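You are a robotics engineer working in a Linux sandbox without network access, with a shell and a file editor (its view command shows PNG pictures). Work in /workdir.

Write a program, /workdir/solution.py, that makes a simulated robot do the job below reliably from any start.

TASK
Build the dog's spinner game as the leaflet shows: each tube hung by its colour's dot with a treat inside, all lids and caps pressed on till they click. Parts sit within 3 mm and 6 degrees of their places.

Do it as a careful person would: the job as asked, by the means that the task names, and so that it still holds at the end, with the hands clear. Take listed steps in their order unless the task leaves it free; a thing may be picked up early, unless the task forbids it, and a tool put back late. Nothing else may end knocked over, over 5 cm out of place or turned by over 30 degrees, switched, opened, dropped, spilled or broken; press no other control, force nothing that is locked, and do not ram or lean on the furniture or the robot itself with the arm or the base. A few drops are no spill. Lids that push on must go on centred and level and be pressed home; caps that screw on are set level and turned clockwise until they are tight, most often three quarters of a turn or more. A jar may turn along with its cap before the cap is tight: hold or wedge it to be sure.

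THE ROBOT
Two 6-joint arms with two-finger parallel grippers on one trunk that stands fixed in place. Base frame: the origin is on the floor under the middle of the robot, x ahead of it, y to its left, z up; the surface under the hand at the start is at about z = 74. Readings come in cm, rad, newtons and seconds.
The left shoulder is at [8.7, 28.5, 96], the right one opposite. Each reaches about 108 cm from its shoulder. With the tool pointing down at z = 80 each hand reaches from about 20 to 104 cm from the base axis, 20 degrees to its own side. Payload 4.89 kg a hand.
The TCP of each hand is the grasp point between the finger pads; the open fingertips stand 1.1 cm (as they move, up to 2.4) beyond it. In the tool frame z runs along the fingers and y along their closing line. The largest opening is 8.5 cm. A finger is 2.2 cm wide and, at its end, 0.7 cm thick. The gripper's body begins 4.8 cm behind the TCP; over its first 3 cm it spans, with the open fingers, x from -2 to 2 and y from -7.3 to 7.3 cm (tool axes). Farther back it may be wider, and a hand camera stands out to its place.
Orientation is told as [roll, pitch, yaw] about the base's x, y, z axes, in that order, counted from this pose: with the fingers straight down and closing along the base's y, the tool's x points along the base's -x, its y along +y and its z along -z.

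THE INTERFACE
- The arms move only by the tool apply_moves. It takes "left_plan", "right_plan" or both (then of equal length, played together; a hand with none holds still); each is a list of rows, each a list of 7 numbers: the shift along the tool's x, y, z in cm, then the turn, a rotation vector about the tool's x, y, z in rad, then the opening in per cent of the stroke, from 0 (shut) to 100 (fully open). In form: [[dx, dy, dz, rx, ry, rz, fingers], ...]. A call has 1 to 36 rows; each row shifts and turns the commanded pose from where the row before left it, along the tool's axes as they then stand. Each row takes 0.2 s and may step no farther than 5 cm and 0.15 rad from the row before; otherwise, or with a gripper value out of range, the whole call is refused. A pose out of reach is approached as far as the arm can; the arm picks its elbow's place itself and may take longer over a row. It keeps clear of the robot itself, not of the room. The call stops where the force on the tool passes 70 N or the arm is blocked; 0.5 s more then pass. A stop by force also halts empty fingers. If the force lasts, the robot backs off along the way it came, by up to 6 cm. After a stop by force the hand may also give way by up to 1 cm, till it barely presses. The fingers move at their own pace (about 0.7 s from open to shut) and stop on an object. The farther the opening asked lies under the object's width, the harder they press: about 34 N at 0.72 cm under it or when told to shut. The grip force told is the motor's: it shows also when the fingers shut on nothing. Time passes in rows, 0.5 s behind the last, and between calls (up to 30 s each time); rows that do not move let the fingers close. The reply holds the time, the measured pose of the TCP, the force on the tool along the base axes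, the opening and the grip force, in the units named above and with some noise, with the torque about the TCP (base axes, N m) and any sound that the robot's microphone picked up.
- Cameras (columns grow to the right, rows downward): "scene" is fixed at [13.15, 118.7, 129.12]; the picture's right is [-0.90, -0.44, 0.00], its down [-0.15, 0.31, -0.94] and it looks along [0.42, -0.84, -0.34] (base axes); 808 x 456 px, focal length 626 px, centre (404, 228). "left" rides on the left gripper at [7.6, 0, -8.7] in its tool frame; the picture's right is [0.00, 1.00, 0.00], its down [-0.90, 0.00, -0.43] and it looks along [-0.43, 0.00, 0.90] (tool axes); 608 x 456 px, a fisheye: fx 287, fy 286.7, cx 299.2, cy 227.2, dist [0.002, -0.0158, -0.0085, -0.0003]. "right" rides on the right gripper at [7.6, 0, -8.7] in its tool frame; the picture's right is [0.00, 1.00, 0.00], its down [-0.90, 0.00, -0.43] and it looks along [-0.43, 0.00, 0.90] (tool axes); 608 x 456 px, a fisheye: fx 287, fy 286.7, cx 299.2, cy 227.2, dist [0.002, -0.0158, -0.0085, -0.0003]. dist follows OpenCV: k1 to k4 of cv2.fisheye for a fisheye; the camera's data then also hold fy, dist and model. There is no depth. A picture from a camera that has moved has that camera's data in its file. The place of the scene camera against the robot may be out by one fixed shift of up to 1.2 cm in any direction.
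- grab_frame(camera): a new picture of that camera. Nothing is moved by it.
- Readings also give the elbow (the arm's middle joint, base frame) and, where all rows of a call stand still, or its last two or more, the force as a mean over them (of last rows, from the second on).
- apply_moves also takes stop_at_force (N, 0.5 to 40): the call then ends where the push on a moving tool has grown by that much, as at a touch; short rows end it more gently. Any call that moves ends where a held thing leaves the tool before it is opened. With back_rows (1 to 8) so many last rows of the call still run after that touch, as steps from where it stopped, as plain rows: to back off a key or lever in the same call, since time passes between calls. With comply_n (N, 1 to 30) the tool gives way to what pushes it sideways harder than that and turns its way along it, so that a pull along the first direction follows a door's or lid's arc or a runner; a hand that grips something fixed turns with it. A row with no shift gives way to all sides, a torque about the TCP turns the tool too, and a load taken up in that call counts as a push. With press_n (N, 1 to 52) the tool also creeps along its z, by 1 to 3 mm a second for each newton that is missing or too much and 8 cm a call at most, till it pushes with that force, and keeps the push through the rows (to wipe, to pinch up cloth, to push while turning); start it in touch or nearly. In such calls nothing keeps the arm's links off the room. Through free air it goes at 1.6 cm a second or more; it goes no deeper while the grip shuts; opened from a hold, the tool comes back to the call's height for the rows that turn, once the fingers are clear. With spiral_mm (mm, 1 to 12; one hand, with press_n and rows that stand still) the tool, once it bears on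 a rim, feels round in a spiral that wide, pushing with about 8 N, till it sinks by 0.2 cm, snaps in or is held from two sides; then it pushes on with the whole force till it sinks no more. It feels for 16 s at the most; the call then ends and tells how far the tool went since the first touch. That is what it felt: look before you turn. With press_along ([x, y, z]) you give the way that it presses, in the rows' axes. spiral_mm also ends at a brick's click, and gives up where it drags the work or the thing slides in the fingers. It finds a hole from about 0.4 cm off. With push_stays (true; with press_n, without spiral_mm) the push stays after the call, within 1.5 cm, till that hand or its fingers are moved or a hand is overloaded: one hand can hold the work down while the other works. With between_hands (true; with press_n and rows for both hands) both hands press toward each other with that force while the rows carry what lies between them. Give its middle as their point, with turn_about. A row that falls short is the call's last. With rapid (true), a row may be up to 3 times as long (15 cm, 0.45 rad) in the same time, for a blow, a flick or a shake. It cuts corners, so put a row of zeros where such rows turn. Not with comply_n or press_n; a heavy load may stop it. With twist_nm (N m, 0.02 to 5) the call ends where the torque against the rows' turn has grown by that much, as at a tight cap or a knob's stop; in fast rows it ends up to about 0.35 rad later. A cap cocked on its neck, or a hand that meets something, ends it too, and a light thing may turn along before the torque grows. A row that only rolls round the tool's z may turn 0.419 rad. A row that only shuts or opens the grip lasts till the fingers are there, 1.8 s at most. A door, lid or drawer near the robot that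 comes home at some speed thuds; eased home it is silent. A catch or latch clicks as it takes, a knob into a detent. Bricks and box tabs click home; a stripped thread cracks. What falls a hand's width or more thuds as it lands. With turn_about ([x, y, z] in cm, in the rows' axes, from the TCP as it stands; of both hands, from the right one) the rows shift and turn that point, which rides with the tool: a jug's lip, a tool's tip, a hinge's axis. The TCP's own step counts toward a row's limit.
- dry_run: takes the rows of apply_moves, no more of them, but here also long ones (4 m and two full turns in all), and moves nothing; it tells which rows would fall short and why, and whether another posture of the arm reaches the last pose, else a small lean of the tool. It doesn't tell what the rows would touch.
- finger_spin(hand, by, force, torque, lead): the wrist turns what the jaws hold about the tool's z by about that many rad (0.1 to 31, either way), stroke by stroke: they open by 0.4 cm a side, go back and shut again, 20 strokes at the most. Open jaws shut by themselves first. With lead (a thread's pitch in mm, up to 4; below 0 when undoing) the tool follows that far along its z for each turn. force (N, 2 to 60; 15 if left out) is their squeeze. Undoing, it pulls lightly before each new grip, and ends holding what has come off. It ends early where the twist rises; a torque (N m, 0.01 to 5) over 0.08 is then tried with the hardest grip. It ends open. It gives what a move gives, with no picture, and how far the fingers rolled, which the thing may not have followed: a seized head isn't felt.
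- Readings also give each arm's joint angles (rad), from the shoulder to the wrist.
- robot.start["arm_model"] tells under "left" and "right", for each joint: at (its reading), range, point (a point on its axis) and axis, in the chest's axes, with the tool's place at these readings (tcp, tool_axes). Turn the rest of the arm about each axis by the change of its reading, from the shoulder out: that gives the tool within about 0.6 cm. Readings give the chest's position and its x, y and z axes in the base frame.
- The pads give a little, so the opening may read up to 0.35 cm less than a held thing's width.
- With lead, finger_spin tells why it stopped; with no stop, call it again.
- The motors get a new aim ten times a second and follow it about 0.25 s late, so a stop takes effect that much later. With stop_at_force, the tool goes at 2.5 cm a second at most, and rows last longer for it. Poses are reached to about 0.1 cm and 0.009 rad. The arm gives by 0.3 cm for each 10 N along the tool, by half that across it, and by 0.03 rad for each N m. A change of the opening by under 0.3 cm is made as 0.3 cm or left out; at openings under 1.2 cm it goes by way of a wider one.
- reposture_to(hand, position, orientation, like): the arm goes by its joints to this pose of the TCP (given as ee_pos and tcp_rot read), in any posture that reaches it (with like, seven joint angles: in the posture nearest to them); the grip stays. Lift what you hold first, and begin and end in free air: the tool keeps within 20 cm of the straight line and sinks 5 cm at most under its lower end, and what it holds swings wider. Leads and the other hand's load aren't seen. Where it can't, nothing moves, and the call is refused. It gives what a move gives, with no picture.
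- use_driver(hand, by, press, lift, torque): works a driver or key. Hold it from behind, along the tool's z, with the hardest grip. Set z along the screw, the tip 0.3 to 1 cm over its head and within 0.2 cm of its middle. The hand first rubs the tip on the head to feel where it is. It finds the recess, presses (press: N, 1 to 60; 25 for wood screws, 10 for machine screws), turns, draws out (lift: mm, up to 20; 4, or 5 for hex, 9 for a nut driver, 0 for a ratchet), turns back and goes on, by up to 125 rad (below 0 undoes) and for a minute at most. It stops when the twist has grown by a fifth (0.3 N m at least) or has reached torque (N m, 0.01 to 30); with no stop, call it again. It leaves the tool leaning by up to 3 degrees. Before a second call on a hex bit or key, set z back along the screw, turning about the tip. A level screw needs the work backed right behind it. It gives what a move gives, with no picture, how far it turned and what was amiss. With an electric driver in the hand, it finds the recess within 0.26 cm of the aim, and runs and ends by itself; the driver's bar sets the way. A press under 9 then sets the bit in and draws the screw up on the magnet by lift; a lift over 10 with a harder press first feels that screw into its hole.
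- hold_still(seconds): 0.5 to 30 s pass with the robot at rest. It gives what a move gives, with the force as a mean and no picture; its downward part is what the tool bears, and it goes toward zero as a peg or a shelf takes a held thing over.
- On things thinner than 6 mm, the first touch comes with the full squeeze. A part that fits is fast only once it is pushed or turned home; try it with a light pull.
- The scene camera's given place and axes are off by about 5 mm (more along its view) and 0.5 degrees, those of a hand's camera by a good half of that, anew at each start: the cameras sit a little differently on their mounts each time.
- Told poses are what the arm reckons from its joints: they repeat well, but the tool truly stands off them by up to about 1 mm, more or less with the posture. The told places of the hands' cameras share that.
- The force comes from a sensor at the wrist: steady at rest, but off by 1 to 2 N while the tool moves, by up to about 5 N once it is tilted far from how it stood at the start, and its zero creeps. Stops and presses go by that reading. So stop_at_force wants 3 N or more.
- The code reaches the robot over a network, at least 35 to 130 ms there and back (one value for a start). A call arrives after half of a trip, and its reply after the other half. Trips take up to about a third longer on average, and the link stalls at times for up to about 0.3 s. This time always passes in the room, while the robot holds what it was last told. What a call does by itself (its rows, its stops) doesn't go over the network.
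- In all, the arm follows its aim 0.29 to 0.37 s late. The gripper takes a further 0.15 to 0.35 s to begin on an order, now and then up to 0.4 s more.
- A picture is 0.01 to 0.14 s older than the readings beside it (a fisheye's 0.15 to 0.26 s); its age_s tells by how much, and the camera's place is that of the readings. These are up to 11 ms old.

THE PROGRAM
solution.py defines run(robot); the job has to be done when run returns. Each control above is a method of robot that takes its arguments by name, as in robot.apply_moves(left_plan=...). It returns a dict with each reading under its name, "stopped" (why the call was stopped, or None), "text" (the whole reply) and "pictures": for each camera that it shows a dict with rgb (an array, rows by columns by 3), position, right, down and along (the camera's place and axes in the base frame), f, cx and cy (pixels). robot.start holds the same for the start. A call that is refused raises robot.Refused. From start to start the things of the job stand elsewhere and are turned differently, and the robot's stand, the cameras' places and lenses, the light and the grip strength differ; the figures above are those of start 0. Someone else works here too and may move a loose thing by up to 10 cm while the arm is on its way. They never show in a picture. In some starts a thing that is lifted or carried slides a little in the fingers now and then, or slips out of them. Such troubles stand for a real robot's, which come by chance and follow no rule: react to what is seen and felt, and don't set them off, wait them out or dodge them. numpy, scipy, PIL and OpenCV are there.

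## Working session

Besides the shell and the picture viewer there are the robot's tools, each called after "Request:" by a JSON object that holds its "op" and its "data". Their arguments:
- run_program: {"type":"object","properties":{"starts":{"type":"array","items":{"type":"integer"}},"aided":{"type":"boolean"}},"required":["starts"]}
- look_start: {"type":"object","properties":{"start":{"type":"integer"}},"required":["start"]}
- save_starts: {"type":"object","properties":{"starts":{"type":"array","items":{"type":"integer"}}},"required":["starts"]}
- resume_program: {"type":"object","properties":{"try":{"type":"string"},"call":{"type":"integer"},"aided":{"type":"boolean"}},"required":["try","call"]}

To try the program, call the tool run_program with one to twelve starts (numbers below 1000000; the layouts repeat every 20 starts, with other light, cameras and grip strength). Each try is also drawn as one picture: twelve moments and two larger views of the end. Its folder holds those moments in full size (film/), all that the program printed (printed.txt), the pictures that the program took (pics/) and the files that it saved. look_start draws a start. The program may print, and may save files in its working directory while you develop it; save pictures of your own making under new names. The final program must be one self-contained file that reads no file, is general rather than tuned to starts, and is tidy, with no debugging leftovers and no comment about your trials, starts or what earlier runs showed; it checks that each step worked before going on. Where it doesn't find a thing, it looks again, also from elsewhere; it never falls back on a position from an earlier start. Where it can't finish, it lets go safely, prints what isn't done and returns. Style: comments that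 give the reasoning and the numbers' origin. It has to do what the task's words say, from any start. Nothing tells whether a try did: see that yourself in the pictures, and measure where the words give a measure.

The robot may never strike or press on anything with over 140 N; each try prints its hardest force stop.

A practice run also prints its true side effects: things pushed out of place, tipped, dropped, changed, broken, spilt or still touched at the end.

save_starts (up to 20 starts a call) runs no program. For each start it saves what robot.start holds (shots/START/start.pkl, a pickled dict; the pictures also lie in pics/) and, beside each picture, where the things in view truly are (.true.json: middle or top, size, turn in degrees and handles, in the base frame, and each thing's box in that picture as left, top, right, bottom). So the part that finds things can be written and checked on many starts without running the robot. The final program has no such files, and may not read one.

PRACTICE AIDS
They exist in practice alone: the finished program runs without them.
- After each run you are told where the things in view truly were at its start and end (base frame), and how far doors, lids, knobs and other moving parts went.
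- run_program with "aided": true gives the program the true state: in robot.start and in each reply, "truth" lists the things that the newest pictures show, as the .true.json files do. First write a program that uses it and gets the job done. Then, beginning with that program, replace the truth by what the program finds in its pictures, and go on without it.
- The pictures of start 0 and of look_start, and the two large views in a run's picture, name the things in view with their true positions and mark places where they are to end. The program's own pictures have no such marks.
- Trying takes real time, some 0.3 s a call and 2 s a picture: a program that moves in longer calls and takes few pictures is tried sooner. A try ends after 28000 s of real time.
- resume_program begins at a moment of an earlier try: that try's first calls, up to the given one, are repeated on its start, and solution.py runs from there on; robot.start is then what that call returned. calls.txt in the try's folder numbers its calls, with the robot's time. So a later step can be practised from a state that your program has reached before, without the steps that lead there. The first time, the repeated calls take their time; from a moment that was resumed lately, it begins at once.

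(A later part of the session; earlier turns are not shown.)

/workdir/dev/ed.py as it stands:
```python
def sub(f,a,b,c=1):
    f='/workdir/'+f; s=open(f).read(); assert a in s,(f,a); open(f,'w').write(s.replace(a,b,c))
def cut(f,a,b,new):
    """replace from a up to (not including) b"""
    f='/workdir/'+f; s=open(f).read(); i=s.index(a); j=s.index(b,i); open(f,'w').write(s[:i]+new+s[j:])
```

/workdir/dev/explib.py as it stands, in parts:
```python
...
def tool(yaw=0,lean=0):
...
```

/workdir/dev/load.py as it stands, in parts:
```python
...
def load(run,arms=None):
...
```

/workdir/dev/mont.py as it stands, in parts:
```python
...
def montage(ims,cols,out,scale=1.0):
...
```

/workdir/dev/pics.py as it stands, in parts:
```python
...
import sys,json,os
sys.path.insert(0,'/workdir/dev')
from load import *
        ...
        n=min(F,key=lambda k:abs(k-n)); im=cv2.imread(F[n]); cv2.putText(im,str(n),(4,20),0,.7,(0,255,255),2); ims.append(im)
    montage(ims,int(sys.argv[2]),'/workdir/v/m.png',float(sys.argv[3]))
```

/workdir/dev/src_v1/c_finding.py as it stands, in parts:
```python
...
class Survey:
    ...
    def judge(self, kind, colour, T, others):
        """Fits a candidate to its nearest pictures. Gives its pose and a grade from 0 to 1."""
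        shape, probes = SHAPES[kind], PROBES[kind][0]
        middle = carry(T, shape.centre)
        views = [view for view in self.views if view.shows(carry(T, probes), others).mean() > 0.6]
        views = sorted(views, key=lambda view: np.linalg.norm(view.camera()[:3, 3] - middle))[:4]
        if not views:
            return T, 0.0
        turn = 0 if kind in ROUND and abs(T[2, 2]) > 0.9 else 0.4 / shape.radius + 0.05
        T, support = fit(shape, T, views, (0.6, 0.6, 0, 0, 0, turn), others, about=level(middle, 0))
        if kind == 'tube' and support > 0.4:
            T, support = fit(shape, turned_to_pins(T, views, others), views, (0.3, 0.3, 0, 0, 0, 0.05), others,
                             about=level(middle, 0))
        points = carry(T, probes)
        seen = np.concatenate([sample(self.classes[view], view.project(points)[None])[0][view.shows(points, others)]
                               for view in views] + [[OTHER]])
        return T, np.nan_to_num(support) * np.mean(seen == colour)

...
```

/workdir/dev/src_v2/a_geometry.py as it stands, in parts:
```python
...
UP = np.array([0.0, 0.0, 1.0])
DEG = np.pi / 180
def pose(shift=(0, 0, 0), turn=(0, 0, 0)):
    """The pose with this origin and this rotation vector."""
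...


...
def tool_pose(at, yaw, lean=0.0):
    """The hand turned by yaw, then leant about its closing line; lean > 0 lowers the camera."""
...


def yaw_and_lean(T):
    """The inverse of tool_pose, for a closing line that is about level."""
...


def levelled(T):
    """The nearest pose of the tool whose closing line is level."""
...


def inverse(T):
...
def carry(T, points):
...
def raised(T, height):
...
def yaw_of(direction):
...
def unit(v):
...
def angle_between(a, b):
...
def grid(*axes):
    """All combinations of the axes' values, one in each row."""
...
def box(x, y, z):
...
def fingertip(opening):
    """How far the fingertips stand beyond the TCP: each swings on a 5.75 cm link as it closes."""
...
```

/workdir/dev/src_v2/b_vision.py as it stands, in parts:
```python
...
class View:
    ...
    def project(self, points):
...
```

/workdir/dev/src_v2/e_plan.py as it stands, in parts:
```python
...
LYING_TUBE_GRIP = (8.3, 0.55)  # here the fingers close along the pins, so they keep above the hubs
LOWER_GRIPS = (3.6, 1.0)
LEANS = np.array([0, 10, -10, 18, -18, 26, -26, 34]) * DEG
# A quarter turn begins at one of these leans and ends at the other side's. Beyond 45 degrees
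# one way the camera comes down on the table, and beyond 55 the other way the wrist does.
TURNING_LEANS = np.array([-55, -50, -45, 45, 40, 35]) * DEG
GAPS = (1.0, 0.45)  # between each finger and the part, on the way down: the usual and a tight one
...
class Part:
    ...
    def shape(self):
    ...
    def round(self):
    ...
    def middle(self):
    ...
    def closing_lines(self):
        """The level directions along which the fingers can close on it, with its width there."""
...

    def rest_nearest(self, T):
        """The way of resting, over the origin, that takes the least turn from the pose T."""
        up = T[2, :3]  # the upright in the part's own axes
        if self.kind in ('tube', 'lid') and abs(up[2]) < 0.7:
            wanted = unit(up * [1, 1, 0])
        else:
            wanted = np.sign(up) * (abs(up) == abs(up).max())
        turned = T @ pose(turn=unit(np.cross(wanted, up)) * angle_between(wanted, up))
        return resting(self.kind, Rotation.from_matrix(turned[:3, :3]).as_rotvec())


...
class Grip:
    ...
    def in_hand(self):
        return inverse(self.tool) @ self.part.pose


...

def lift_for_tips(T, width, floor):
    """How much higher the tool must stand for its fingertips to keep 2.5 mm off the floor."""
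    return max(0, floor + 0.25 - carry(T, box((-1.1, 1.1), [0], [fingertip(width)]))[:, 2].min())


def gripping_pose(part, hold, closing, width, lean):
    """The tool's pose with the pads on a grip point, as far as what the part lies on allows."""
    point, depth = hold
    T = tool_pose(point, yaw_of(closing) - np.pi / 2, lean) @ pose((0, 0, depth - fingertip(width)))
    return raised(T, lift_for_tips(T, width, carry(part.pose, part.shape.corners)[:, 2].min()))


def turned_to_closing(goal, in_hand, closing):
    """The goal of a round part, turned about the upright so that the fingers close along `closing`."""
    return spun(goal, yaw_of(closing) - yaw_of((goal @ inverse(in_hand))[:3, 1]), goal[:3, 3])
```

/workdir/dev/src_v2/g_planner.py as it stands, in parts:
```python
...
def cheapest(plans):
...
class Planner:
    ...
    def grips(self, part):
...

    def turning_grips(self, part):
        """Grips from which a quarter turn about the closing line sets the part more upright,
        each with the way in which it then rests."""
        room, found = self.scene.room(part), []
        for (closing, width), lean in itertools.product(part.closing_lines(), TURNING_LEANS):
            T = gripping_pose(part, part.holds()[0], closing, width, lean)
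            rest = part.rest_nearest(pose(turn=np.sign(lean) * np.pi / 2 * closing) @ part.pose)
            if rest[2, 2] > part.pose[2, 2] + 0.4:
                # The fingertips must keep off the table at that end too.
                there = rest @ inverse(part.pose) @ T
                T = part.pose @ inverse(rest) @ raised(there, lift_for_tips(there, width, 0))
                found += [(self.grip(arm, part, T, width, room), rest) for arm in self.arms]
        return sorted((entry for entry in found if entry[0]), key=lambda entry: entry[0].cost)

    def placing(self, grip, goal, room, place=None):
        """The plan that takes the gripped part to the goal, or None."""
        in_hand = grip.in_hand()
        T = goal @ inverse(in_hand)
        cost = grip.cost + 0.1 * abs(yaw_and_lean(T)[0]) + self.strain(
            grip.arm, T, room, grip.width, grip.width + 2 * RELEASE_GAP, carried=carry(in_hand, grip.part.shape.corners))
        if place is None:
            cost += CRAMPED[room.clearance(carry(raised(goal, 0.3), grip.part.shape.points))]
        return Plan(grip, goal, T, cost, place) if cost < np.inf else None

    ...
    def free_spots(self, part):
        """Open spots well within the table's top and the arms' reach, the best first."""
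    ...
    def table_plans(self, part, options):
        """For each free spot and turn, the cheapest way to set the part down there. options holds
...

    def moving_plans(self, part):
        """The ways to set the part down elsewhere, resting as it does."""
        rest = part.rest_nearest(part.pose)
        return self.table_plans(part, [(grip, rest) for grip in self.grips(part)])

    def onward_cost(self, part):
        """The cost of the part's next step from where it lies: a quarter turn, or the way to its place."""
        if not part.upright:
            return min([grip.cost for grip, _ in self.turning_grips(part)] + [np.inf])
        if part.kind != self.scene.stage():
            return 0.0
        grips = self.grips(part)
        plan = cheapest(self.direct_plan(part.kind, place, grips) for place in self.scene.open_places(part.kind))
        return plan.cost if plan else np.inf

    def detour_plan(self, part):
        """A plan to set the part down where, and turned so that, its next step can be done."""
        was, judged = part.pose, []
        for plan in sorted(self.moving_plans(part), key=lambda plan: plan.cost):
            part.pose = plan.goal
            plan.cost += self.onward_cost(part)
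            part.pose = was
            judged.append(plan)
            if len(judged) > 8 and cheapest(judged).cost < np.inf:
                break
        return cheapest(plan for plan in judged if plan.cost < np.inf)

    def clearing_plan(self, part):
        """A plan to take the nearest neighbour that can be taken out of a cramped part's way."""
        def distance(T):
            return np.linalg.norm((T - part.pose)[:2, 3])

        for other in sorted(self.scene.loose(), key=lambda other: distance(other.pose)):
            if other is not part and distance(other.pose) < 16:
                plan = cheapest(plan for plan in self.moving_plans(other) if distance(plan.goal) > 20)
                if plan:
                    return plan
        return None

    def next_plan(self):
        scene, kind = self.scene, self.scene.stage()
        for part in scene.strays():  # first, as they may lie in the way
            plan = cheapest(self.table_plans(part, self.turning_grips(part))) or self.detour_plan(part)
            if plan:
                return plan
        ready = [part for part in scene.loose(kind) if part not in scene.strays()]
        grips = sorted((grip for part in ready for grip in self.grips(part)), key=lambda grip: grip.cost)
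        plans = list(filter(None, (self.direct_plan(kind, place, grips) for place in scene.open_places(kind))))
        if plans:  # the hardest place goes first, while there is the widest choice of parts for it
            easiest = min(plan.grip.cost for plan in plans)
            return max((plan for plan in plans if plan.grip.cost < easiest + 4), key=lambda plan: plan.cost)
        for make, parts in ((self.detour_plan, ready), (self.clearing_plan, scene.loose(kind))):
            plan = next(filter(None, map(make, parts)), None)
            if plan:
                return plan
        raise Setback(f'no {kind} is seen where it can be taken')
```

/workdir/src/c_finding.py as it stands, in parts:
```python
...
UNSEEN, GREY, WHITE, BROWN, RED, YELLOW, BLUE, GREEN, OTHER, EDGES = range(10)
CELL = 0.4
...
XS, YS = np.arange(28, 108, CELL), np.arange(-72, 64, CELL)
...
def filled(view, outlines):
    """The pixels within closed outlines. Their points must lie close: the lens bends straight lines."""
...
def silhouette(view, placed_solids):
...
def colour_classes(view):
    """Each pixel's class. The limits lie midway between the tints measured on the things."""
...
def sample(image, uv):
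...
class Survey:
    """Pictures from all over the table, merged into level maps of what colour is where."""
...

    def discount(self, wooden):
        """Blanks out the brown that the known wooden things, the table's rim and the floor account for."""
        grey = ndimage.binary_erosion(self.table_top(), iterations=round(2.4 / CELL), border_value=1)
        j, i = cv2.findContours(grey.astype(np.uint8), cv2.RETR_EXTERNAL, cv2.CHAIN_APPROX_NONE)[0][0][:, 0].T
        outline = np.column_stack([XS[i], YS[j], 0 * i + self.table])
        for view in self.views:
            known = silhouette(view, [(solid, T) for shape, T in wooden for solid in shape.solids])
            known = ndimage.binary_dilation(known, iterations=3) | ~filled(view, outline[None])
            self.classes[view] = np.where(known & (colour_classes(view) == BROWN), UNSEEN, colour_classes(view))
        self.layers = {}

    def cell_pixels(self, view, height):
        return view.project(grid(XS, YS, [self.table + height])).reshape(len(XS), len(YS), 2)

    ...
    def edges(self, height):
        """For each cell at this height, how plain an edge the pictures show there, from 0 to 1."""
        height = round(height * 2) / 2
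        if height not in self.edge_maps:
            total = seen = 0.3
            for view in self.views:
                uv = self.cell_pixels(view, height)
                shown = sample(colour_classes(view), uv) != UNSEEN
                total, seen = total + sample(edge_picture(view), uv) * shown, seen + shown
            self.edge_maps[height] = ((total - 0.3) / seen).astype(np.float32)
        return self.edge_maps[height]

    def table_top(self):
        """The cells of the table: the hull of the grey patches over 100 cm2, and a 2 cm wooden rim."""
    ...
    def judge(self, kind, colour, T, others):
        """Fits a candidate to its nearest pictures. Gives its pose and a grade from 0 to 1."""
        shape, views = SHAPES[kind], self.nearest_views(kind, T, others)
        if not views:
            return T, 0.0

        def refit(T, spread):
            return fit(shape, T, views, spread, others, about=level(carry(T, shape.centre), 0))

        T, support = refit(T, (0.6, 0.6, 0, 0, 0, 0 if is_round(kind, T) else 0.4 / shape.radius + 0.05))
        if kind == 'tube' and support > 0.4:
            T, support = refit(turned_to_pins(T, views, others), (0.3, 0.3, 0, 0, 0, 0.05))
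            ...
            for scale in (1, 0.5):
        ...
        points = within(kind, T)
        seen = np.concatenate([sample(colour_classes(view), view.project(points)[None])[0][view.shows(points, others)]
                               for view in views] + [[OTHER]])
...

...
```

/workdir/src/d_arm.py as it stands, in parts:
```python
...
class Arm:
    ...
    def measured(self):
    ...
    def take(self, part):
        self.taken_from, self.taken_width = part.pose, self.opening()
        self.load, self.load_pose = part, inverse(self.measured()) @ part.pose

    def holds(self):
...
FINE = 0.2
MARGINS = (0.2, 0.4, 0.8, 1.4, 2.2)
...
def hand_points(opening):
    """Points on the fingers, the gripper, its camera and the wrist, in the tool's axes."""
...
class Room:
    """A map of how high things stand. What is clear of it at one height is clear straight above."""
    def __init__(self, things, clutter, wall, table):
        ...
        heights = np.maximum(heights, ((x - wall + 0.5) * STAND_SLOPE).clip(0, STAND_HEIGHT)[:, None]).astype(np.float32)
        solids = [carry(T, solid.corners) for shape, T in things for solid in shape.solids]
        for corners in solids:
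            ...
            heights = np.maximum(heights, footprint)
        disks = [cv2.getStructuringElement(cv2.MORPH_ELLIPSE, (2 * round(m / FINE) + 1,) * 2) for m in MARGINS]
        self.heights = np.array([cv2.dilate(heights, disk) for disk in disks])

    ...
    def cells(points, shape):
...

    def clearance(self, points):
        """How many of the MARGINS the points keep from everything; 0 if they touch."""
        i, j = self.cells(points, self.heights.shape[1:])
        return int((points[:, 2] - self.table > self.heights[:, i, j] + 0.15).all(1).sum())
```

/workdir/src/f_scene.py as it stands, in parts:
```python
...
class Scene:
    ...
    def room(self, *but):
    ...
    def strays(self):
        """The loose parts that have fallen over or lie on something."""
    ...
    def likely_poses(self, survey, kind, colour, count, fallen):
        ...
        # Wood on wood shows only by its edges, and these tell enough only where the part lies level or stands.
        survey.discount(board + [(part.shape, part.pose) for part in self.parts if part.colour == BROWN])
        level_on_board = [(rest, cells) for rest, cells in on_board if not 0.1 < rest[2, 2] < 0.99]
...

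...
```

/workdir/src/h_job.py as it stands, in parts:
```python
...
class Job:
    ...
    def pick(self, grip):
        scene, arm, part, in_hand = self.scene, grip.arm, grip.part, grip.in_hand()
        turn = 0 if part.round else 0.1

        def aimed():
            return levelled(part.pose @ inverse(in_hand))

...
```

```bash
cd /workdir && cat > dev/plans.py <<'E'
"""The planner on the pickled drop scenes."""
from t8 import *
import os
def sceneworld(name):
    d=pickle.load(open(f'/workdir/v/scenes/{name}.pkl','rb')); j=Job(Rb); s=j.scene
    parts=d.pop('parts'); s.__dict__.update(d); s.parts=[Part(*p) for p in parts]; return j
if __name__=='__main__':
  for name in sys.argv[1:] or sorted(os.path.basename(f)[:-4] for f in glob.glob('/workdir/v/scenes/*.pkl')):
    j=sceneworld(name); t=time.time(); out=''
    for n in range(8):
        if not j.scene.strays(): break
        st=j.scene.strays()
        try: p=j.planner.next_plan()
        except Setback as e: out+=' FAIL'; break
        g=p.grip
        if g.part not in st and p.place is not None: out+=' STUCK'; break
        out+=f" {g.part.kind[:2]}:{g.arm.name[0]} lean {yaw_and_lean(g.tool)[1]/DEG:.0f} z{carry(inverse(g.part.pose),g.tool[:3,3]+g.tool[:3,2]*fingertip(g.width)).round(1)[2]} w{g.width:.1f} up {g.part.pose[2,2]:.1f}>{p.goal[2,2]:.1f} ({p.cost:.0f}) |"
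        g.part.pose=p.goal
    print(name,out,round(time.time()-t),flush=True)
E
cd dev; python3 plans.py
```

```text
45_116  STUCK 0
47_145  po:r lean 10 z1.3 w1.8 up 0.0>0.0 (5) | po:r lean 35 z8.0 w1.8 up 0.0>1.0 (4) | 1
47_205  STUCK 0
48_134  STUCK 0
48_202  STUCK 0
48_274  STUCK 1
48_56  po:r lean 35 z8.0 w4.2 up 0.0>1.0 (5) | 0
49_150  po:l lean -0 z9.1 w4.2 up 0.0>0.0 (7) | po:l lean 35 z8.0 w4.2 up 0.0>1.0 (5) | 1
49_209  po:l lean -0 z9.1 w4.2 up 0.0>0.0 (7) | po:l lean 35 z8.0 w4.2 up 0.0>1.0 (5) | STUCK 1
49_56  po:r lean -10 z1.3 w1.8 up 0.0>0.0 (9) | po:l lean 35 z8.0 w1.8 up 0.0>1.0 (4) | 1
50_141  po:r lean 0 z3.6 w4.2 up 0.0>-0.0 (10) | po:l lean 35 z8.0 w4.2 up -0.0>1.0 (5) | 1
50_259  po:r lean 0 z1.0 w4.2 up 0.0>-0.0 (7) | po:r lean 35 z8.0 w4.2 up -0.0>1.0 (5) | STUCK 1
50_331  STUCK 0
50_464  po:r lean 35 z8.0 w4.2 up 0.0>1.0 (6) | 0
50_56  po:r lean 0 z9.1 w4.2 up -0.0>-0.0 (8) | po:r lean 35 z8.0 w4.2 up -0.0>1.0 (5) | 1
51_161  po:r lean 10 z1.3 w1.8 up 0.0>-0.0 (6) | po:r lean 35 z8.0 w1.8 up -0.0>1.0 (4) | STUCK 2
51_317  ca:l lean 0 z0.3 w2.5 up 1.0>1.0 (0) | ca:l lean 0 z0.3 w4.9 up 1.0>1.0 (0) | tu:r lean 0 z5.5 w4.1 up 1.0>1.0 (0) | tu:r lean 0 z5.5 w4.1 up 1.0>1.0 (0) | FAIL 6
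51_57  STUCK 1
52_150  po:r lean 0 z1.0 w1.8 up 0.0>-0.0 (5) | po:r lean 35 z8.0 w1.8 up -0.0>1.0 (4) | 1
52_238  po:l lean 35 z8.0 w4.2 up -0.0>1.0 (6) | 0
52_312  tu:r lean 0 z5.5 w4.1 up 1.0>1.0 (0) | tr:r lean 0 z0.4 w2.2 up 1.0>1.0 (0) | tu:r lean 10 z5.5 w4.1 up 1.0>1.0 (1) | FAIL 3
52_386  FAIL 0
52_57  STUCK 1
53_267  STUCK 0
53_390  po:r lean -45 z7.8 w1.8 up 0.0>1.0 (6) | 0
53_56  po:r lean 0 z9.1 w1.8 up -0.0>-0.0 (7) | po:r lean -45 z7.8 w1.8 up -0.0>1.0 (7) | 1
```

```bash
cd /workdir && cat > dev/roomv.py <<'E'
from plans import *
def picture(j,p,half=22,scale=3):
    s=j.scene; r=s.room(p); H=r.heights[0]; im=cv2.applyColorMap((np.sqrt(H/12).clip(0,1)*255).astype(np.uint8),cv2.COLORMAP_VIRIDIS)
    im[~cv2.resize(s.top.astype(np.uint8),H.shape[::-1]).astype(bool)]//=3
    for so in p.shape.solids:
        c=np.column_stack(r.cells(carry(p.pose,so.corners),H.shape)[::-1]).astype(np.int32); cv2.polylines(im,[cv2.convexHull(c)],True,(0,0,255),1)
    i,k=r.cells(p.middle()[None],H.shape); n=int(half/FINE); im=np.pad(im,((n,n),(n,n),(0,0)))[i[0]:i[0]+2*n,k[0]:k[0]+2*n]
    return cv2.resize(im[::-1,::-1],None,fx=scale/2,fy=scale/2,interpolation=cv2.INTER_NEAREST)
if __name__=='__main__':
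    ims=[]
    for name in sys.argv[1:]:
        j=sceneworld(name)
        for p in j.scene.strays():
            im=picture(j,p); cv2.putText(im,name,(4,20),0,.6,(255,255,255),2); ims.append(im)
            print(name,p.kind,p.middle().round(1),'axis',p.pose[:3,2].round(2),'y',p.pose[:3,1].round(2),'grips',len(j.planner.grips(p)),'turn',len(j.planner.turning_grips(p)),'spots',len(j.planner.free_spots(p)))
    montage(ims,4,'/workdir/v/m.png',1)
E
cd dev; python3 roomv.py 45_116 47_205 48_134 48_202 48_274 50_331 51_57 52_312 52_57 53_267 49_209
```

```text
45_116 post [79.7  2.2 74.8] axis [0.11 0.99 0.  ] y [ 0.99 -0.11 -0.01] grips 0 turn 0 spots 8
47_205 post [86.5 -7.9 76.2] axis [0.79 0.61 0.03] y [-0.04  0.    1.  ] grips 2 turn 0 spots 8
48_134 post [ 64.8 -46.8  74.8] axis [ 0.58 -0.81 -0.  ] y [-0.81 -0.58 -0.03] grips 0 turn 0 spots 8
48_202 post [50.9 -0.7 74.9] axis [ 0.32 -0.95 -0.  ] y [-0.95 -0.32 -0.03] grips 0 turn 0 spots 8
48_274 post [ 64.6 -67.3  76.3] axis [-0.62 -0.73 -0.29] y [-0.76  0.65  0.02] grips 26 turn 0 spots 8
50_331 post [ 56.3 -32.2  74.8] axis [-0.97 -0.23 -0.  ] y [-0.23  0.97  0.03] grips 0 turn 0 spots 8
51_57 post [84.1  9.4 79.7] axis [ 0.61 -0.1   0.78] y [-0.79 -0.02  0.61] grips 9 turn 0 spots 8
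52_312 post [ 81.2 -12.5  76.4] axis [0.64 0.74 0.21] y [-0.77  0.6   0.21] grips 0 turn 0 spots 8
52_57 post [57.5 12.9 74.9] axis [ 0.93  0.38 -0.01] y [ 0.38 -0.93 -0.02] grips 0 turn 0 spots 8
53_267 post [41.6  3.5 74.9] axis [-0.98  0.21  0.01] y [-0.21 -0.98 -0.02] grips 0 turn 0 spots 8
49_209 post [65.1  2.2 77.5] axis [0.87 0.49 0.  ] y [-0.49  0.87  0.  ] grips 9 turn 0 spots 8
49_209 post [ 62.  -25.4  76.7] axis [-0.26  0.9   0.35] y [-0.96 -0.25 -0.09] grips 0 turn 0 spots 8
```

View /workdir/v/m.png

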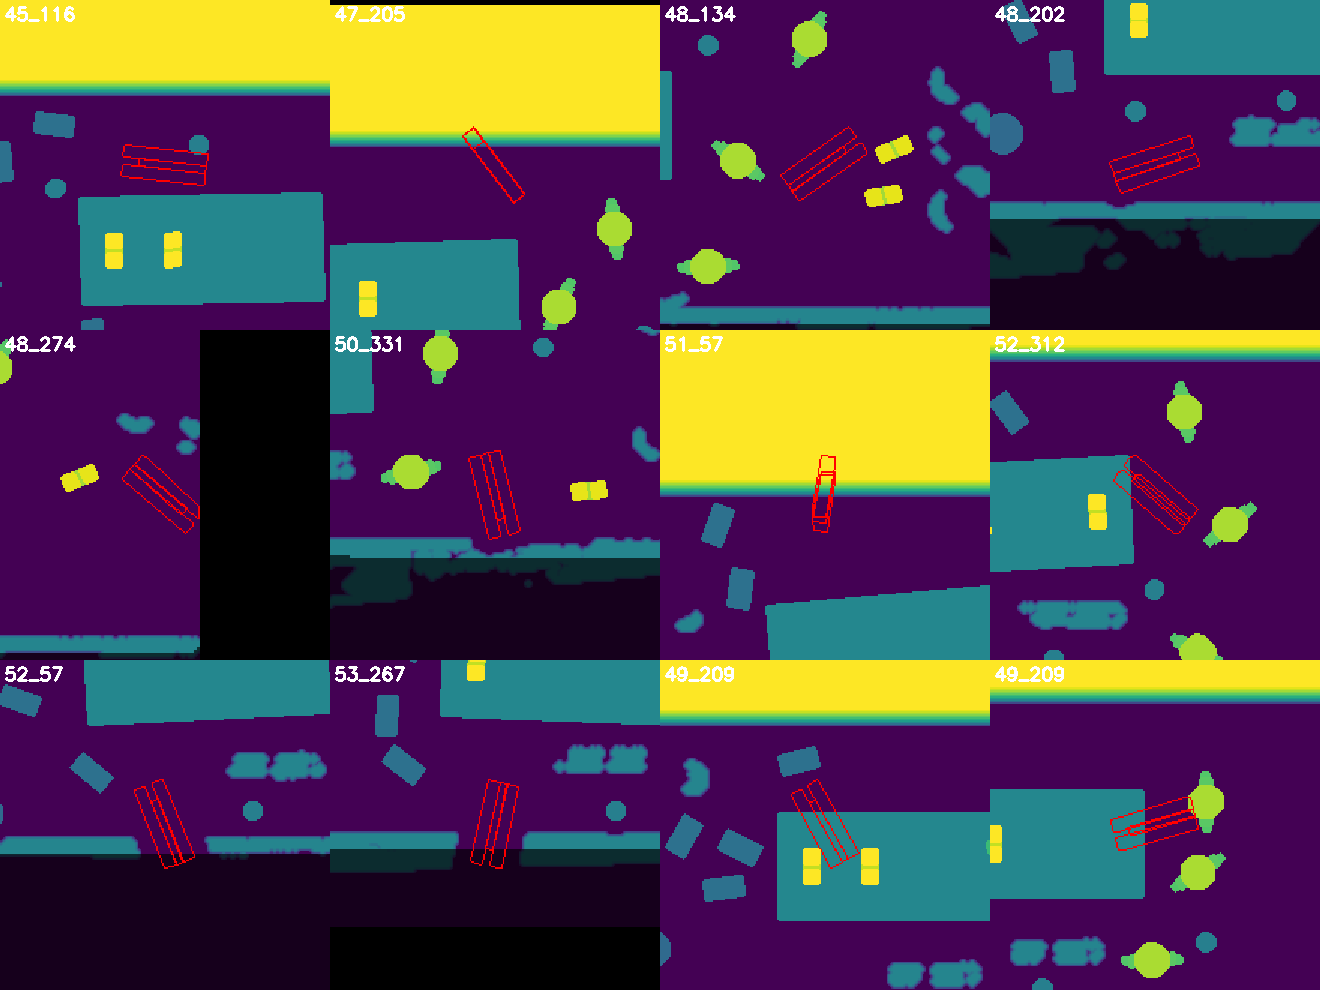

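```bash
cd /workdir && cat > /tmp/e3.py <<'E'
import sys; sys.path.insert(0,'/workdir/dev')
from ed import *
f='src/c_finding.py'
cut(f,"    def discount(self","    def cell_pixels",'''    def discounting(self, wooden):
        """The same survey, but blind to the brown of the known wooden things, the table's rim and the floor."""
        grey = ndimage.binary_erosion(self.table_top(), iterations=round(2.4 / CELL), border_value=1)
        j, i = cv2.findContours(grey.astype(np.uint8), cv2.RETR_EXTERNAL, cv2.CHAIN_APPROX_NONE)[0][0][:, 0].T
        outline, survey = np.column_stack([XS[i], YS[j], 0 * i + self.table]), Survey(self.views, self.table)
        for view, classes in self.classes.items():
            known = silhouette(view, [(solid, T) for shape, T in wooden for solid in shape.solids])
            known = ndimage.binary_dilation(known, iterations=3) | ~filled(view, outline[None])
            survey.classes[view] = np.where(known & (classes == BROWN), UNSEEN, classes)
        return survey

''')
sub(f,"sample(colour_classes(view), uv) != UNSEEN","sample(colour_classes(view), uv) != UNSEEN")
sub(f,"sample(colour_classes(view), view.project(points)[None])","sample(self.classes[view], view.project(points)[None])")
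sub('src/f_scene.py',"        survey.discount(board +","        survey = survey.discounting(board +")

f='src/d_arm.py'
sub(f,'''    def clearance(self, points):
        """How many of the MARGINS the points keep from everything; 0 if they touch."""
        i, j = self.cells(points, self.heights.shape[1:])
        return int((points[:, 2] - self.table > self.heights[:, i, j] + 0.15).all(1).sum())
''','''    def gaps(self, points):
        """How high the points stand over what lies within each of the MARGINS around them."""
        i, j = self.cells(points, self.heights.shape[1:])
        return (points[:, 2] - self.table - self.heights[:, i, j]).min(1)

    def clearance(self, points):
        """How many of the MARGINS the points keep from everything; 0 if they touch."""
        return int((self.gaps(points) > 0.15).sum())
''')
f='src/e_plan.py'
sub(f,"LOWER_GRIPS = (3.6, 1.0)\n","LOWER_GRIPS = (7.2, 3.6, 1.0)\n")
cut(f,"def lift_for_tips","def turned_to_closing",'''def lift_for_tips(T, width, floor):
    """How much higher the tool must stand for its fingertips to keep 2.5 mm off the floor."""
    return max(0, floor + 0.25 - carry(T, box((-1.1, 1.1), [0], [fingertip(width)]))[:, 2].min())


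def gripping_pose(hold, closing, width, lean, room):
    """The tool's pose with the pads on a grip point, as deep as what lies under the fingertips allows
    while they still reach that point."""
    point, depth = hold
    T = tool_pose(point, yaw_of(closing) - np.pi / 2, lean) @ pose((0, 0, depth - fingertip(width)))
    reach = width / 2 + GAPS[-1] + 0.75
    tips = carry(T, grid((-1.1, 0, 1.1), (-reach, -width / 2, width / 2, reach), [fingertip(width)]))
    lift = 0.25 - room.gaps(tips)[0]
    return raised(T, np.clip(lift, 0, point[2] - tips[:, 2].min()))


''')
f='src/g_planner.py'
sub(f,"gripping_pose(part, hold, closing, width, lean)","gripping_pose(hold, closing, width, lean, room)")
sub(f,"gripping_pose(part, part.holds()[0], closing, width, lean)","gripping_pose(part.holds()[0], closing, width, lean, room)")
E
python3 /tmp/e3.py; cd dev; python3 - <<'E'
import pickle,glob,numpy as np
from scipy import ndimage
# drop the wrongly marked rim from the cached scenes
for f in glob.glob('/workdir/v/scenes/*.pkl'):
    d=pickle.load(open(f,'rb')); d['clutter']&=ndimage.binary_erosion(d['top'],iterations=8,border_value=1); pickle.dump(d,open(f,'wb'))
E
python3 plans.py
```

```text
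45_116  po:l lean 35 z8.0 w4.2 up 0.0>1.0 (8) | 0
47_145  po:r lean 0 z0.9 w1.8 up 0.0>0.0 (6) | po:r lean -45 z7.8 w1.8 up 0.0>1.0 (6) | 1
47_205  po:r lean 0 z0.9 w1.8 up 0.0>0.0 (7) | po:r lean -45 z7.8 w1.8 up 0.0>1.0 (7) | 1
48_134  po:r lean 0 z3.6 w4.2 up -0.0>-0.0 (7) | po:l lean 35 z8.0 w4.2 up -0.0>1.0 (5) | 1
48_202  po:r lean 35 z8.0 w4.2 up -0.0>1.0 (5) | 0
48_274  po:r lean 35 z8.2 w4.2 up -0.3>1.0 (5) | 0
48_56  po:r lean 35 z8.0 w4.2 up 0.0>1.0 (5) | 0
49_150  po:l lean -0 z9.1 w4.2 up 0.0>0.0 (7) | po:l lean 35 z8.0 w4.2 up 0.0>1.0 (5) | 1
49_209  po:l lean -0 z9.1 w4.2 up 0.0>0.0 (7) | po:l lean 35 z8.0 w4.2 up 0.0>1.0 (5) | po:r lean 35 z7.9 w4.2 up 0.3>1.0 (5) | 1
49_56  po:r lean -10 z1.3 w1.8 up 0.0>0.0 (9) | po:l lean 35 z8.0 w1.8 up 0.0>1.0 (4) | 1
50_141  po:r lean -0 z3.6 w4.2 up 0.0>-0.0 (7) | po:r lean 35 z8.0 w4.2 up -0.0>1.0 (5) | 1
50_259  po:r lean 0 z1.0 w4.2 up 0.0>-0.0 (7) | po:r lean 35 z8.0 w4.2 up -0.0>1.0 (5) | po:r lean 35 z8.0 w4.2 up -0.0>1.0 (5) | 1
50_331  po:r lean 35 z8.0 w4.2 up -0.0>1.0 (5) | 0
50_464  po:r lean 35 z8.0 w4.2 up 0.0>1.0 (6) | 0
50_56  po:r lean 0 z9.1 w4.2 up -0.0>-0.0 (8) | po:r lean 35 z8.0 w4.2 up -0.0>1.0 (6) | 1
51_161  po:r lean 10 z1.3 w1.8 up 0.0>-0.0 (6) | po:r lean 35 z8.0 w1.8 up -0.0>1.0 (4) | STUCK 2
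51_317  ca:l lean 0 z0.3 w2.5 up 1.0>1.0 (0) | ca:l lean 0 z0.3 w4.9 up 1.0>1.0 (0) | tu:r lean 0 z5.5 w4.1 up 1.0>1.0 (0) | po:r lean 10 z1.3 w4.2 up -0.0>-0.0 (8) | po:r lean 35 z8.0 w4.2 up -0.0>1.0 (5) | STUCK 7
51_57  STUCK 1
52_150  po:r lean 0 z1.0 w1.8 up 0.0>-0.0 (5) | po:r lean 35 z8.0 w1.8 up -0.0>1.0 (4) | 1
52_238  po:l lean 35 z8.0 w4.2 up -0.0>1.0 (5) | 0
52_312  po:r lean 10 z7.6 w4.2 up 0.2>0.0 (9) | po:r lean 35 z8.0 w4.2 up 0.0>1.0 (5) | 1
52_386  FAIL 1
52_57  po:l lean 35 z8.0 w4.2 up -0.0>1.0 (5) | 0
53_267  po:l lean 35 z8.0 w4.2 up 0.0>1.0 (5) | 0
53_390  po:r lean -45 z7.8 w1.8 up 0.0>1.0 (6) | 0
53_56  po:r lean 0 z9.1 w1.8 up -0.0>-0.0 (7) | po:r lean -45 z7.8 w1.8 up -0.0>1.0 (7) | 1
```

```bash
cd /workdir/dev; python3 roomv.py 52_386 52_312 51_57 51_317; python3 - <<'E'
from plans import *
j=sceneworld('51_57'); p=j.scene.strays()[0]
rest=p.rest_nearest(p.pose)
for g in j.planner.grips(p):
    there=rest@inverse(p.pose)@g.tool
    print(g.arm.name,np.degrees(yaw_and_lean(g.tool)).round(),round(g.cost,1),g.width,carry(inverse(p.pose),g.tool[:3,3]+g.tool[:3,2]*fingertip(g.width)).round(1),'there lean',round(yaw_and_lean(there)[1]/DEG))
j=sceneworld('52_386'); p=j.scene.strays()[0]; print([(q.kind,q.pose[:2,3].round()) for q in j.scene.parts])
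E
```

```text
52_386 post [ 81.2 -12.5  76.4] axis [0.64 0.74 0.21] y [-0.77  0.6   0.21] grips 38 turn 0 spots 8
52_312 post [ 81.2 -12.5  76.4] axis [0.64 0.74 0.21] y [-0.77  0.6   0.21] grips 22 turn 0 spots 8
51_57 post [84.1  9.4 79.7] axis [ 0.61 -0.1   0.78] y [-0.79 -0.02  0.61] grips 10 turn 0 spots 8
51_317 post [84.1  9.4 79.7] axis [ 0.61 -0.1   0.78] y [-0.79 -0.02  0.62] grips 9 turn 0 spots 8
51_317 post [ 67.1 -26.9  74.9] axis [-0.28  0.96 -0.01] y [-0.96 -0.28 -0.02] grips 0 turn 0 spots 8
left [-3. 10.] 2.0 1.8 [-0.2 -1.3 -0.1] there lean 48
right [-3. 10.] 2.6 1.8 [-0.2 -1.3 -0.1] there lean 48
left [-3. 18.] 2.8 1.8 [-0.1 -1.4  0.2] there lean 56
right [-3. 18.] 2.9 1.8 [-0.1 -1.4  0.2] there lean 56
left [-3.  0.] 3.0 1.8 [-0.2 -1.1 -0.4] there lean 38
left [-3. 26.] 3.6 1.8 [-0.1 -1.5  0.5] there lean 64
right [-3. 26.] 3.7 1.8 [-0.1 -1.5  0.5] there lean 64
left [-3. 34.] 6.4 1.8 [-0.1 -1.6  0.7] there lean 72
right [-3. 34.] 6.5 1.8 [-0.1 -1.6  0.7] there lean 72
left [-3. 10.] 7.0 1.8 [-0.  -0.5  3.5] there lean 48
[('post', array([78., 19.])), ('post', array([79., -5.])), ('post', array([78., 11.])), ('tube', array([ 64., -38.])), ('treat', array([59.,  1.])), ('tube', array([62., 12.])), ('treat', array([79., 38.])), ('tube', array([ 60., -18.])), ('treat', array([ 77., -37.])), ('cap', array([92.,  7.])), ('cap', array([91., 21.])), ('cap', array([64., 22.])), ('cap', array([74., 32.])), ('lid', array([59., 37.])), ('post', array([ 78., -17.]))]
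```

View /workdir/v/m.png

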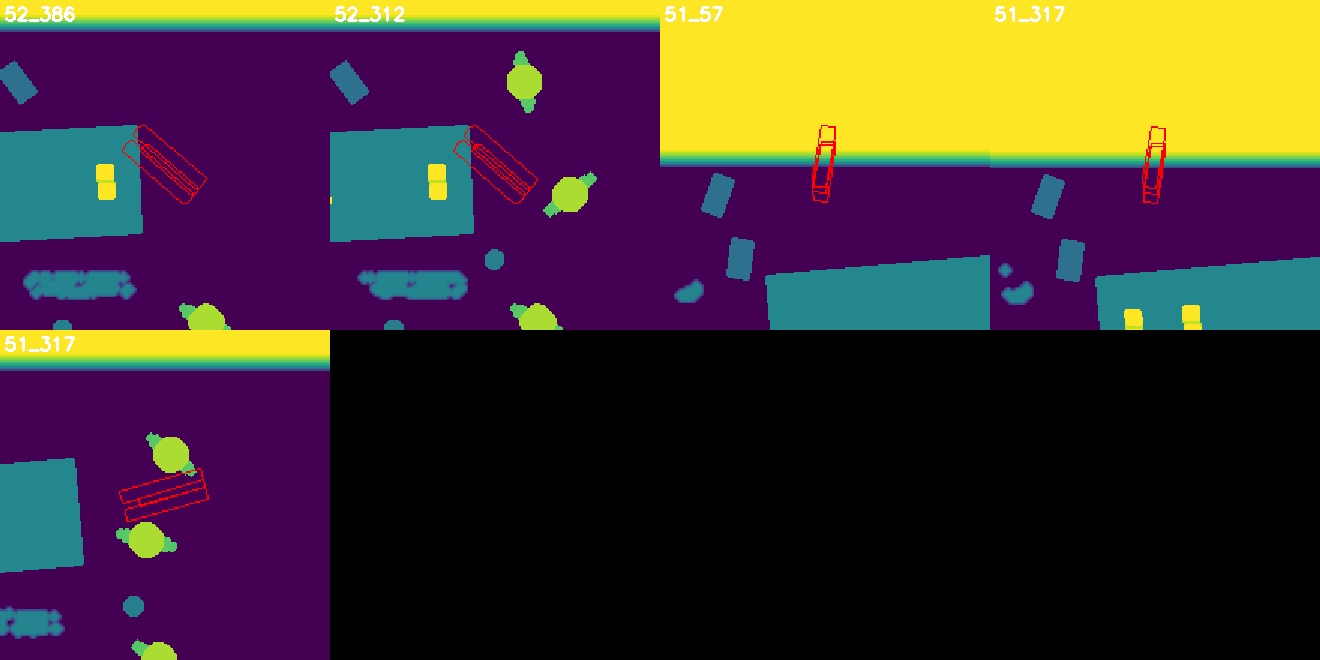

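```bash
cd /workdir && cat > /tmp/e4.py <<'E'
import sys; sys.path.insert(0,'/workdir/dev')
from ed import *
f='src/g_planner.py'
cut(f,"    def turning_grips(","    def placing(",'''    def ways_down(self, part, righting=True):
        """Grips, each with a way in which the part can then be set down: as it rests or, if it has
        fallen, a quarter turn about the closing line from that. The cheapest come first.
        With righting, only those that leave it upright or at least more so than it is."""
        room = self.scene.room(part)
        if part.upright:
            return [(grip, part.rest_nearest(part.pose)) for grip in self.grips(part)]
        itself, found = Room([(part.shape, part.pose)], np.zeros_like(self.scene.top), np.inf, self.scene.table), []
        for (closing, width), turn in itertools.product(part.closing_lines(), (0, np.pi / 2, -np.pi / 2)):
            rest = part.rest_nearest(pose(turn=turn * closing) @ part.pose)
            if righting and rest[2, 2] < min(0.9, part.pose[2, 2] + 0.4):
                continue
            for hold, lean in itertools.product(part.holds(), np.append(LEANS, TURNING_LEANS)):
                there = rest @ inverse(part.pose) @ gripping_pose(hold, closing, width, lean, room)
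                lean_there = yaw_and_lean(there)[1]
                if not min(TURNING_LEANS) - 0.02 < lean_there < max(TURNING_LEANS) + 0.02:
                    continue
                # The fingertips must keep off the table at that end too.
                T = part.pose @ inverse(rest) @ raised(there, lift_for_tips(there, width))
                for grip in filter(None, (self.grip(arm, part, T, width, room) for arm in self.arms)):
                    if itself.clearance(carry(T, hand_points(round(grip.opening, 1)))):
                        # The usual hold is where the part is guided best while it is set down.
                        grip.cost += abs(lean_there) + 2 * (rest[2, 2] > 0.9 and not np.array_equal(hold[0], part.holds()[0][0]))
                        found.append((grip, rest))
        return sorted(found, key=lambda entry: entry[0].cost)

''')
cut(f,"    def moving_plans(","    def onward_cost(","")
sub(f,"self.turning_grips(part)] + [np.inf])","self.ways_down(part)] + [np.inf])")
sub(f,"sorted(self.moving_plans(part), key","sorted(self.table_plans(part, self.ways_down(part, righting=False)), key")
sub(f,"plan = cheapest(plan for plan in self.moving_plans(other) if distance(plan.goal) > 20)","plans = self.table_plans(other, self.ways_down(other, righting=False))\n                plan = cheapest(plan for plan in plans if distance(plan.goal) > 20)")
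sub(f,"self.table_plans(part, self.turning_grips(part))","self.table_plans(part, self.ways_down(part))")
f='src/e_plan.py'
cut(f,"def lift_for_tips","def gripping_pose",'''def lift_for_tips(T, width):
    """How much higher the tool must stand for its fingertips to keep 2.5 mm off the plane z = 0."""
    return max(0, 0.25 - carry(T, box((-1.1, 1.1), [0], [fingertip(width)]))[:, 2].min())


''')
E
python3 /tmp/e4.py; sed -i 's/turning_grips/ways_down/' dev/roomv.py; cd dev; python3 plans.py
```

```text
45_116  po:l lean 34 z8.0 w4.2 up 0.0>1.0 (9) | 0
47_145  po:r lean -0 z0.9 w1.8 up 0.0>0.0 (7) | po:r lean 34 z2.5 w1.8 up 0.0>1.0 (7) | 2
47_205  po:r lean 0 z0.9 w1.8 up 0.0>0.0 (7) | po:l lean 34 z2.5 w1.8 up 0.0>1.0 (7) | 2
48_134  po:r lean 35 z1.2 w4.2 up -0.0>1.0 (17) | 0
48_202  po:r lean 34 z8.0 w4.2 up -0.0>1.0 (6) | 0
48_274  po:r lean 0 z9.4 w4.2 up -0.3>-0.0 (8) | po:r lean 34 z8.0 w4.2 up -0.0>1.0 (6) | 2
48_56  po:r lean 34 z8.0 w4.2 up 0.0>1.0 (6) | 0
49_150  po:l lean 0 z9.1 w4.2 up 0.0>0.0 (8) | po:l lean 34 z8.0 w4.2 up 0.0>1.0 (6) | 2
49_209  po:l lean 0 z9.1 w4.2 up 0.0>0.0 (8) | po:l lean 34 z8.0 w4.2 up 0.0>1.0 (6) | po:r lean 18 z8.3 w4.2 up 0.3>1.0 (4) | 2
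49_56  po:r lean 10 z1.3 w1.8 up 0.0>0.0 (12) | po:l lean 34 z8.0 w1.8 up 0.0>1.0 (5) | 2
50_141  po:r lean -0 z3.6 w4.2 up 0.0>-0.0 (8) | po:r lean 34 z8.0 w4.2 up -0.0>1.0 (6) | 2
50_259  po:r lean 34 z1.2 w4.2 up 0.0>1.0 (8) | po:r lean 34 z8.0 w4.2 up -0.0>1.0 (6) | 1
50_331  po:r lean 34 z8.0 w4.2 up -0.0>1.0 (6) | 0
50_464  po:r lean 34 z8.0 w4.2 up 0.0>1.0 (7) | 0
50_56  po:r lean 0 z1.0 w4.2 up -0.0>-0.0 (8) | po:l lean 34 z8.0 w4.2 up -0.0>1.0 (6) | 2
51_161  po:r lean 10 z1.3 w1.8 up 0.0>-0.0 (7) | po:r lean 34 z8.0 w1.8 up -0.0>1.0 (5) | STUCK 3
51_317  ca:l lean 0 z0.3 w2.5 up 1.0>1.0 (0) | ca:l lean 0 z0.3 w4.9 up 1.0>1.0 (0) | tu:r lean 0 z5.5 w4.1 up 1.0>1.0 (0) | po:r lean 0 z1.0 w4.2 up -0.0>-0.0 (8) | po:r lean 34 z8.0 w4.2 up -0.0>1.0 (6) | STUCK 8
51_57  po:r lean -50 z1.1 w1.8 up 0.8>-0.0 (15) | po:r lean 34 z8.0 w1.8 up -0.0>1.0 (5) | 2
52_150  po:r lean -0 z1.0 w1.8 up 0.0>-0.0 (6) | po:r lean 34 z8.0 w1.8 up -0.0>1.0 (5) | 2
52_238  po:l lean 34 z8.0 w4.2 up -0.0>1.0 (6) | 0
52_312  tu:r lean 0 z5.5 w4.1 up 1.0>1.0 (0) | tr:r lean 0 z0.4 w2.2 up 1.0>1.0 (0) | tu:r lean 10 z5.5 w4.1 up 1.0>1.0 (1) | FAIL 5
52_386  FAIL 1
52_57  po:l lean 35 z8.0 w4.2 up -0.0>1.0 (6) | 0
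53_267  po:l lean 34 z8.0 w4.2 up 0.0>1.0 (6) | 0
53_390  po:r lean -45 z7.8 w1.8 up 0.0>1.0 (7) | 0
53_56  po:r lean 0 z9.1 w1.8 up -0.0>-0.0 (7) | po:r lean 34 z2.5 w1.8 up -0.0>1.0 (7) | 2
```

```bash
cd /workdir && cat > /tmp/e5.py <<'E'
import sys; sys.path.insert(0,'/workdir/dev')
from ed import *
f='src/d_arm.py'
cut(f,"        solids = [carry(T, solid.corners)","        disks = [",'''        for solid, T in [(solid, T) for shape, T in things for solid in shape.solids]:
            corners, planes = carry(T, solid.corners), solid.planes @ inverse(T)
            footprint = np.zeros(heights.shape, np.uint8)
            outline = cv2.convexHull(np.column_stack(self.cells(corners, heights.shape)[::-1]).astype(np.int32))
            i, j = np.nonzero(cv2.fillConvexPoly(footprint, outline, 1))
            roof = planes[planes[:, 2] > 0.3]
            tops = -(np.outer(x[i], roof[:, 0]) + np.outer(YS[0] + FINE * j, roof[:, 1]) + roof[:, 3]) / roof[:, 2]
            heights[i, j] = np.maximum(heights[i, j], tops.min(1, initial=corners[:, 2].max()) - table)
''')
sub(f,"inverse(self.measured()) @ part.pose\n","inverse(self.measured()) @ part.squared(self.measured())\n")
f='src/e_plan.py'
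sub(f,"    def rest_nearest(self",'''    def squared(self, T):
        """Its pose once the tool at T has closed on it: the pads turn a post's or a cap's faces flat to them."""
        if self.kind not in ('post', 'cap'):
            return self.pose
        closing = T[:3, 1]
        face = max((sign * self.pose[:3, k] for k in (0, 1) for sign in (1, -1)), key=closing.dot)
        about = carry(self.pose, carry(inverse(self.pose) @ T, (0, 0, 1)) * UP)  # on its axis, between the pads
        return pose(about, unit(np.cross(face, closing)) * angle_between(face, closing)) @ pose(-about) @ self.pose

    def rest_nearest(self''')
sub(f,"        return inverse(self.tool) @ self.part.pose\n","        return inverse(self.tool) @ self.part.squared(self.tool)\n")
f='src/h_job.py'
sub(f,"scene, arm, part, in_hand = self.scene, grip.arm, grip.part, grip.in_hand()\n        turn = 0 if part.round else 0.1\n",
"scene, arm, part = self.scene, grip.arm, grip.part\n        approach, turn = inverse(part.pose) @ grip.tool, 0 if part.round else 0.1\n")
sub(f,"levelled(part.pose @ inverse(in_hand))","levelled(part.pose @ approach)")
f='src/g_planner.py'
cut(f,"    def ways_down(","    def placing(",'''    def ways_down(self, part, righting=True):
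        """Grips, each with a way in which the part can then be set down: as it rests or, if it has
        fallen, a quarter turn about the closing line from that. The cheapest come first.
        With righting, only those that leave it upright or at least more so than it is."""
        if part.upright:
            return [(grip, part.rest_nearest(part.pose)) for grip in self.grips(part)]
        room, found = self.scene.room(part), []
        itself = Room([(part.shape, part.pose)], np.zeros_like(self.scene.top), np.inf, self.scene.table)
        ways = itertools.product(enumerate(part.holds()), part.closing_lines(), np.append(LEANS, TURNING_LEANS))
        for (k, hold), (closing, width), lean in ways:
            deepest = gripping_pose(hold, closing, width, lean, room)
            held = part.squared(deepest)
            for turn in (0, np.pi / 2, -np.pi / 2):
                rest = part.rest_nearest(pose(turn=turn * closing) @ held)
                there = rest @ inverse(held) @ deepest
                lean_there = yaw_and_lean(there)[1]
                if (righting and rest[2, 2] < min(0.9, part.pose[2, 2] + 0.4)
                        or not min(TURNING_LEANS) - 0.02 < lean_there < max(TURNING_LEANS) + 0.02):
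                    continue
                # The fingertips must keep off the table at that end too.
                T = held @ inverse(rest) @ raised(there, lift_for_tips(there, width))
                for grip in filter(None, (self.grip(arm, part, T, width, room) for arm in self.arms)):
                    if itself.clearance(carry(T, hand_points(round(grip.opening, 1)))):
                        # Held low, a part that is stood up would graze the fingers all along as they leave.
                        grip.cost += abs(lean_there) + 2 * k * (rest[2, 2] > 0.9)
                        found.append((grip, rest))
        return sorted(found, key=lambda entry: entry[0].cost)

''')
sub('src/e_plan.py',"LEANS = np.array([0, 10, -10, 18, -18, 26, -26, 34]) * DEG","LEANS = np.array([0, 10, -10, 18, -18, 26, -26, 34]) * DEG")
sub('src/e_plan.py',"[-55, -50, -45, 45, 40, 35]","[-55, -50, -45, -35, 40, 45]")
sub('src/e_plan.py',"26, -26, 34])","26, -26, 35])")
E
python3 /tmp/e5.py; cd dev; python3 plans.py
```

```text
45_116  po:l lean 35 z8.0 w4.2 up 0.0>1.0 (9) | 1
47_145  po:r lean 0 z0.9 w1.8 up 0.0>0.0 (7) | po:r lean -45 z7.8 w1.8 up 0.0>1.0 (7) | 3
47_205  po:r lean -0 z0.9 w1.8 up 0.0>0.0 (8) | po:r lean -45 z7.8 w1.8 up 0.0>1.0 (7) | 3
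48_134  po:r lean 35 z1.2 w4.2 up -0.0>1.0 (21) | 0
48_202  po:r lean 35 z8.0 w4.2 up -0.0>1.0 (6) | 1
48_274  po:r lean 0 z9.4 w4.2 up -0.3>-0.0 (8) | po:r lean 35 z8.0 w4.2 up -0.0>1.0 (6) | 3
48_56  po:r lean 35 z8.0 w4.2 up 0.0>1.0 (6) | 1
49_150  po:l lean 0 z9.1 w4.2 up 0.0>0.0 (8) | po:l lean 35 z8.0 w4.2 up 0.0>1.0 (6) | 3
49_209  po:l lean 0 z9.1 w4.2 up 0.0>0.0 (8) | po:l lean 35 z8.0 w4.2 up 0.0>1.0 (6) | po:r lean 18 z8.3 w4.2 up 0.3>1.0 (4) | 4
49_56  po:r lean 10 z1.3 w1.8 up 0.0>0.0 (12) | po:l lean 35 z8.0 w1.8 up 0.0>1.0 (5) | 3
50_141  po:r lean -0 z3.6 w4.2 up 0.0>-0.0 (8) | po:r lean 35 z8.0 w4.2 up -0.0>1.0 (6) | 3
50_259  po:r lean 35 z1.2 w4.2 up 0.0>1.0 (12) | po:r lean 35 z8.0 w4.2 up -0.0>1.0 (6) | 1
50_331  po:r lean 35 z8.0 w4.2 up -0.0>1.0 (6) | 1
50_464  po:r lean 35 z8.0 w4.2 up 0.0>1.0 (7) | 1
50_56  po:r lean -0 z1.0 w4.2 up -0.0>-0.0 (8) | po:l lean 35 z8.0 w4.2 up -0.0>1.0 (6) | 3
51_161  po:r lean 10 z1.3 w1.8 up 0.0>-0.0 (7) | po:r lean 35 z8.0 w1.8 up -0.0>1.0 (5) | po:l lean 18 z0.2 w1.8 up 0.8>-0.0 (8) | po:l lean 35 z8.0 w1.8 up -0.0>1.0 (5) | 6
51_317  po:l lean 18 z0.2 w1.8 up 0.8>-0.0 (8) | po:l lean 35 z8.0 w1.8 up -0.0>1.0 (5) | STUCK 4
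51_57  po:l lean 18 z0.2 w1.8 up 0.8>-0.0 (8) | po:l lean 35 z8.0 w1.8 up -0.0>1.0 (5) | 3
52_150  po:r lean 0 z1.0 w1.8 up 0.0>-0.0 (6) | po:r lean 35 z8.0 w1.8 up -0.0>1.0 (5) | 3
52_238  po:l lean 35 z8.0 w4.2 up -0.0>1.0 (6) | 1
52_312  po:r lean 26 z1.1 w4.2 up 0.2>1.0 (12) | 0
52_386  po:r lean 26 z1.1 w4.2 up 0.2>1.0 (12) | 0
52_57  po:l lean 35 z8.0 w4.2 up -0.0>1.0 (6) | 1
53_267  po:l lean 35 z8.0 w4.2 up 0.0>1.0 (6) | 1
53_390  po:r lean -45 z7.8 w1.8 up 0.0>1.0 (7) | 1
53_56  po:r lean -0 z9.1 w1.8 up -0.0>-0.0 (8) | po:r lean -45 z7.8 w1.8 up -0.0>1.0 (7) | 3
```

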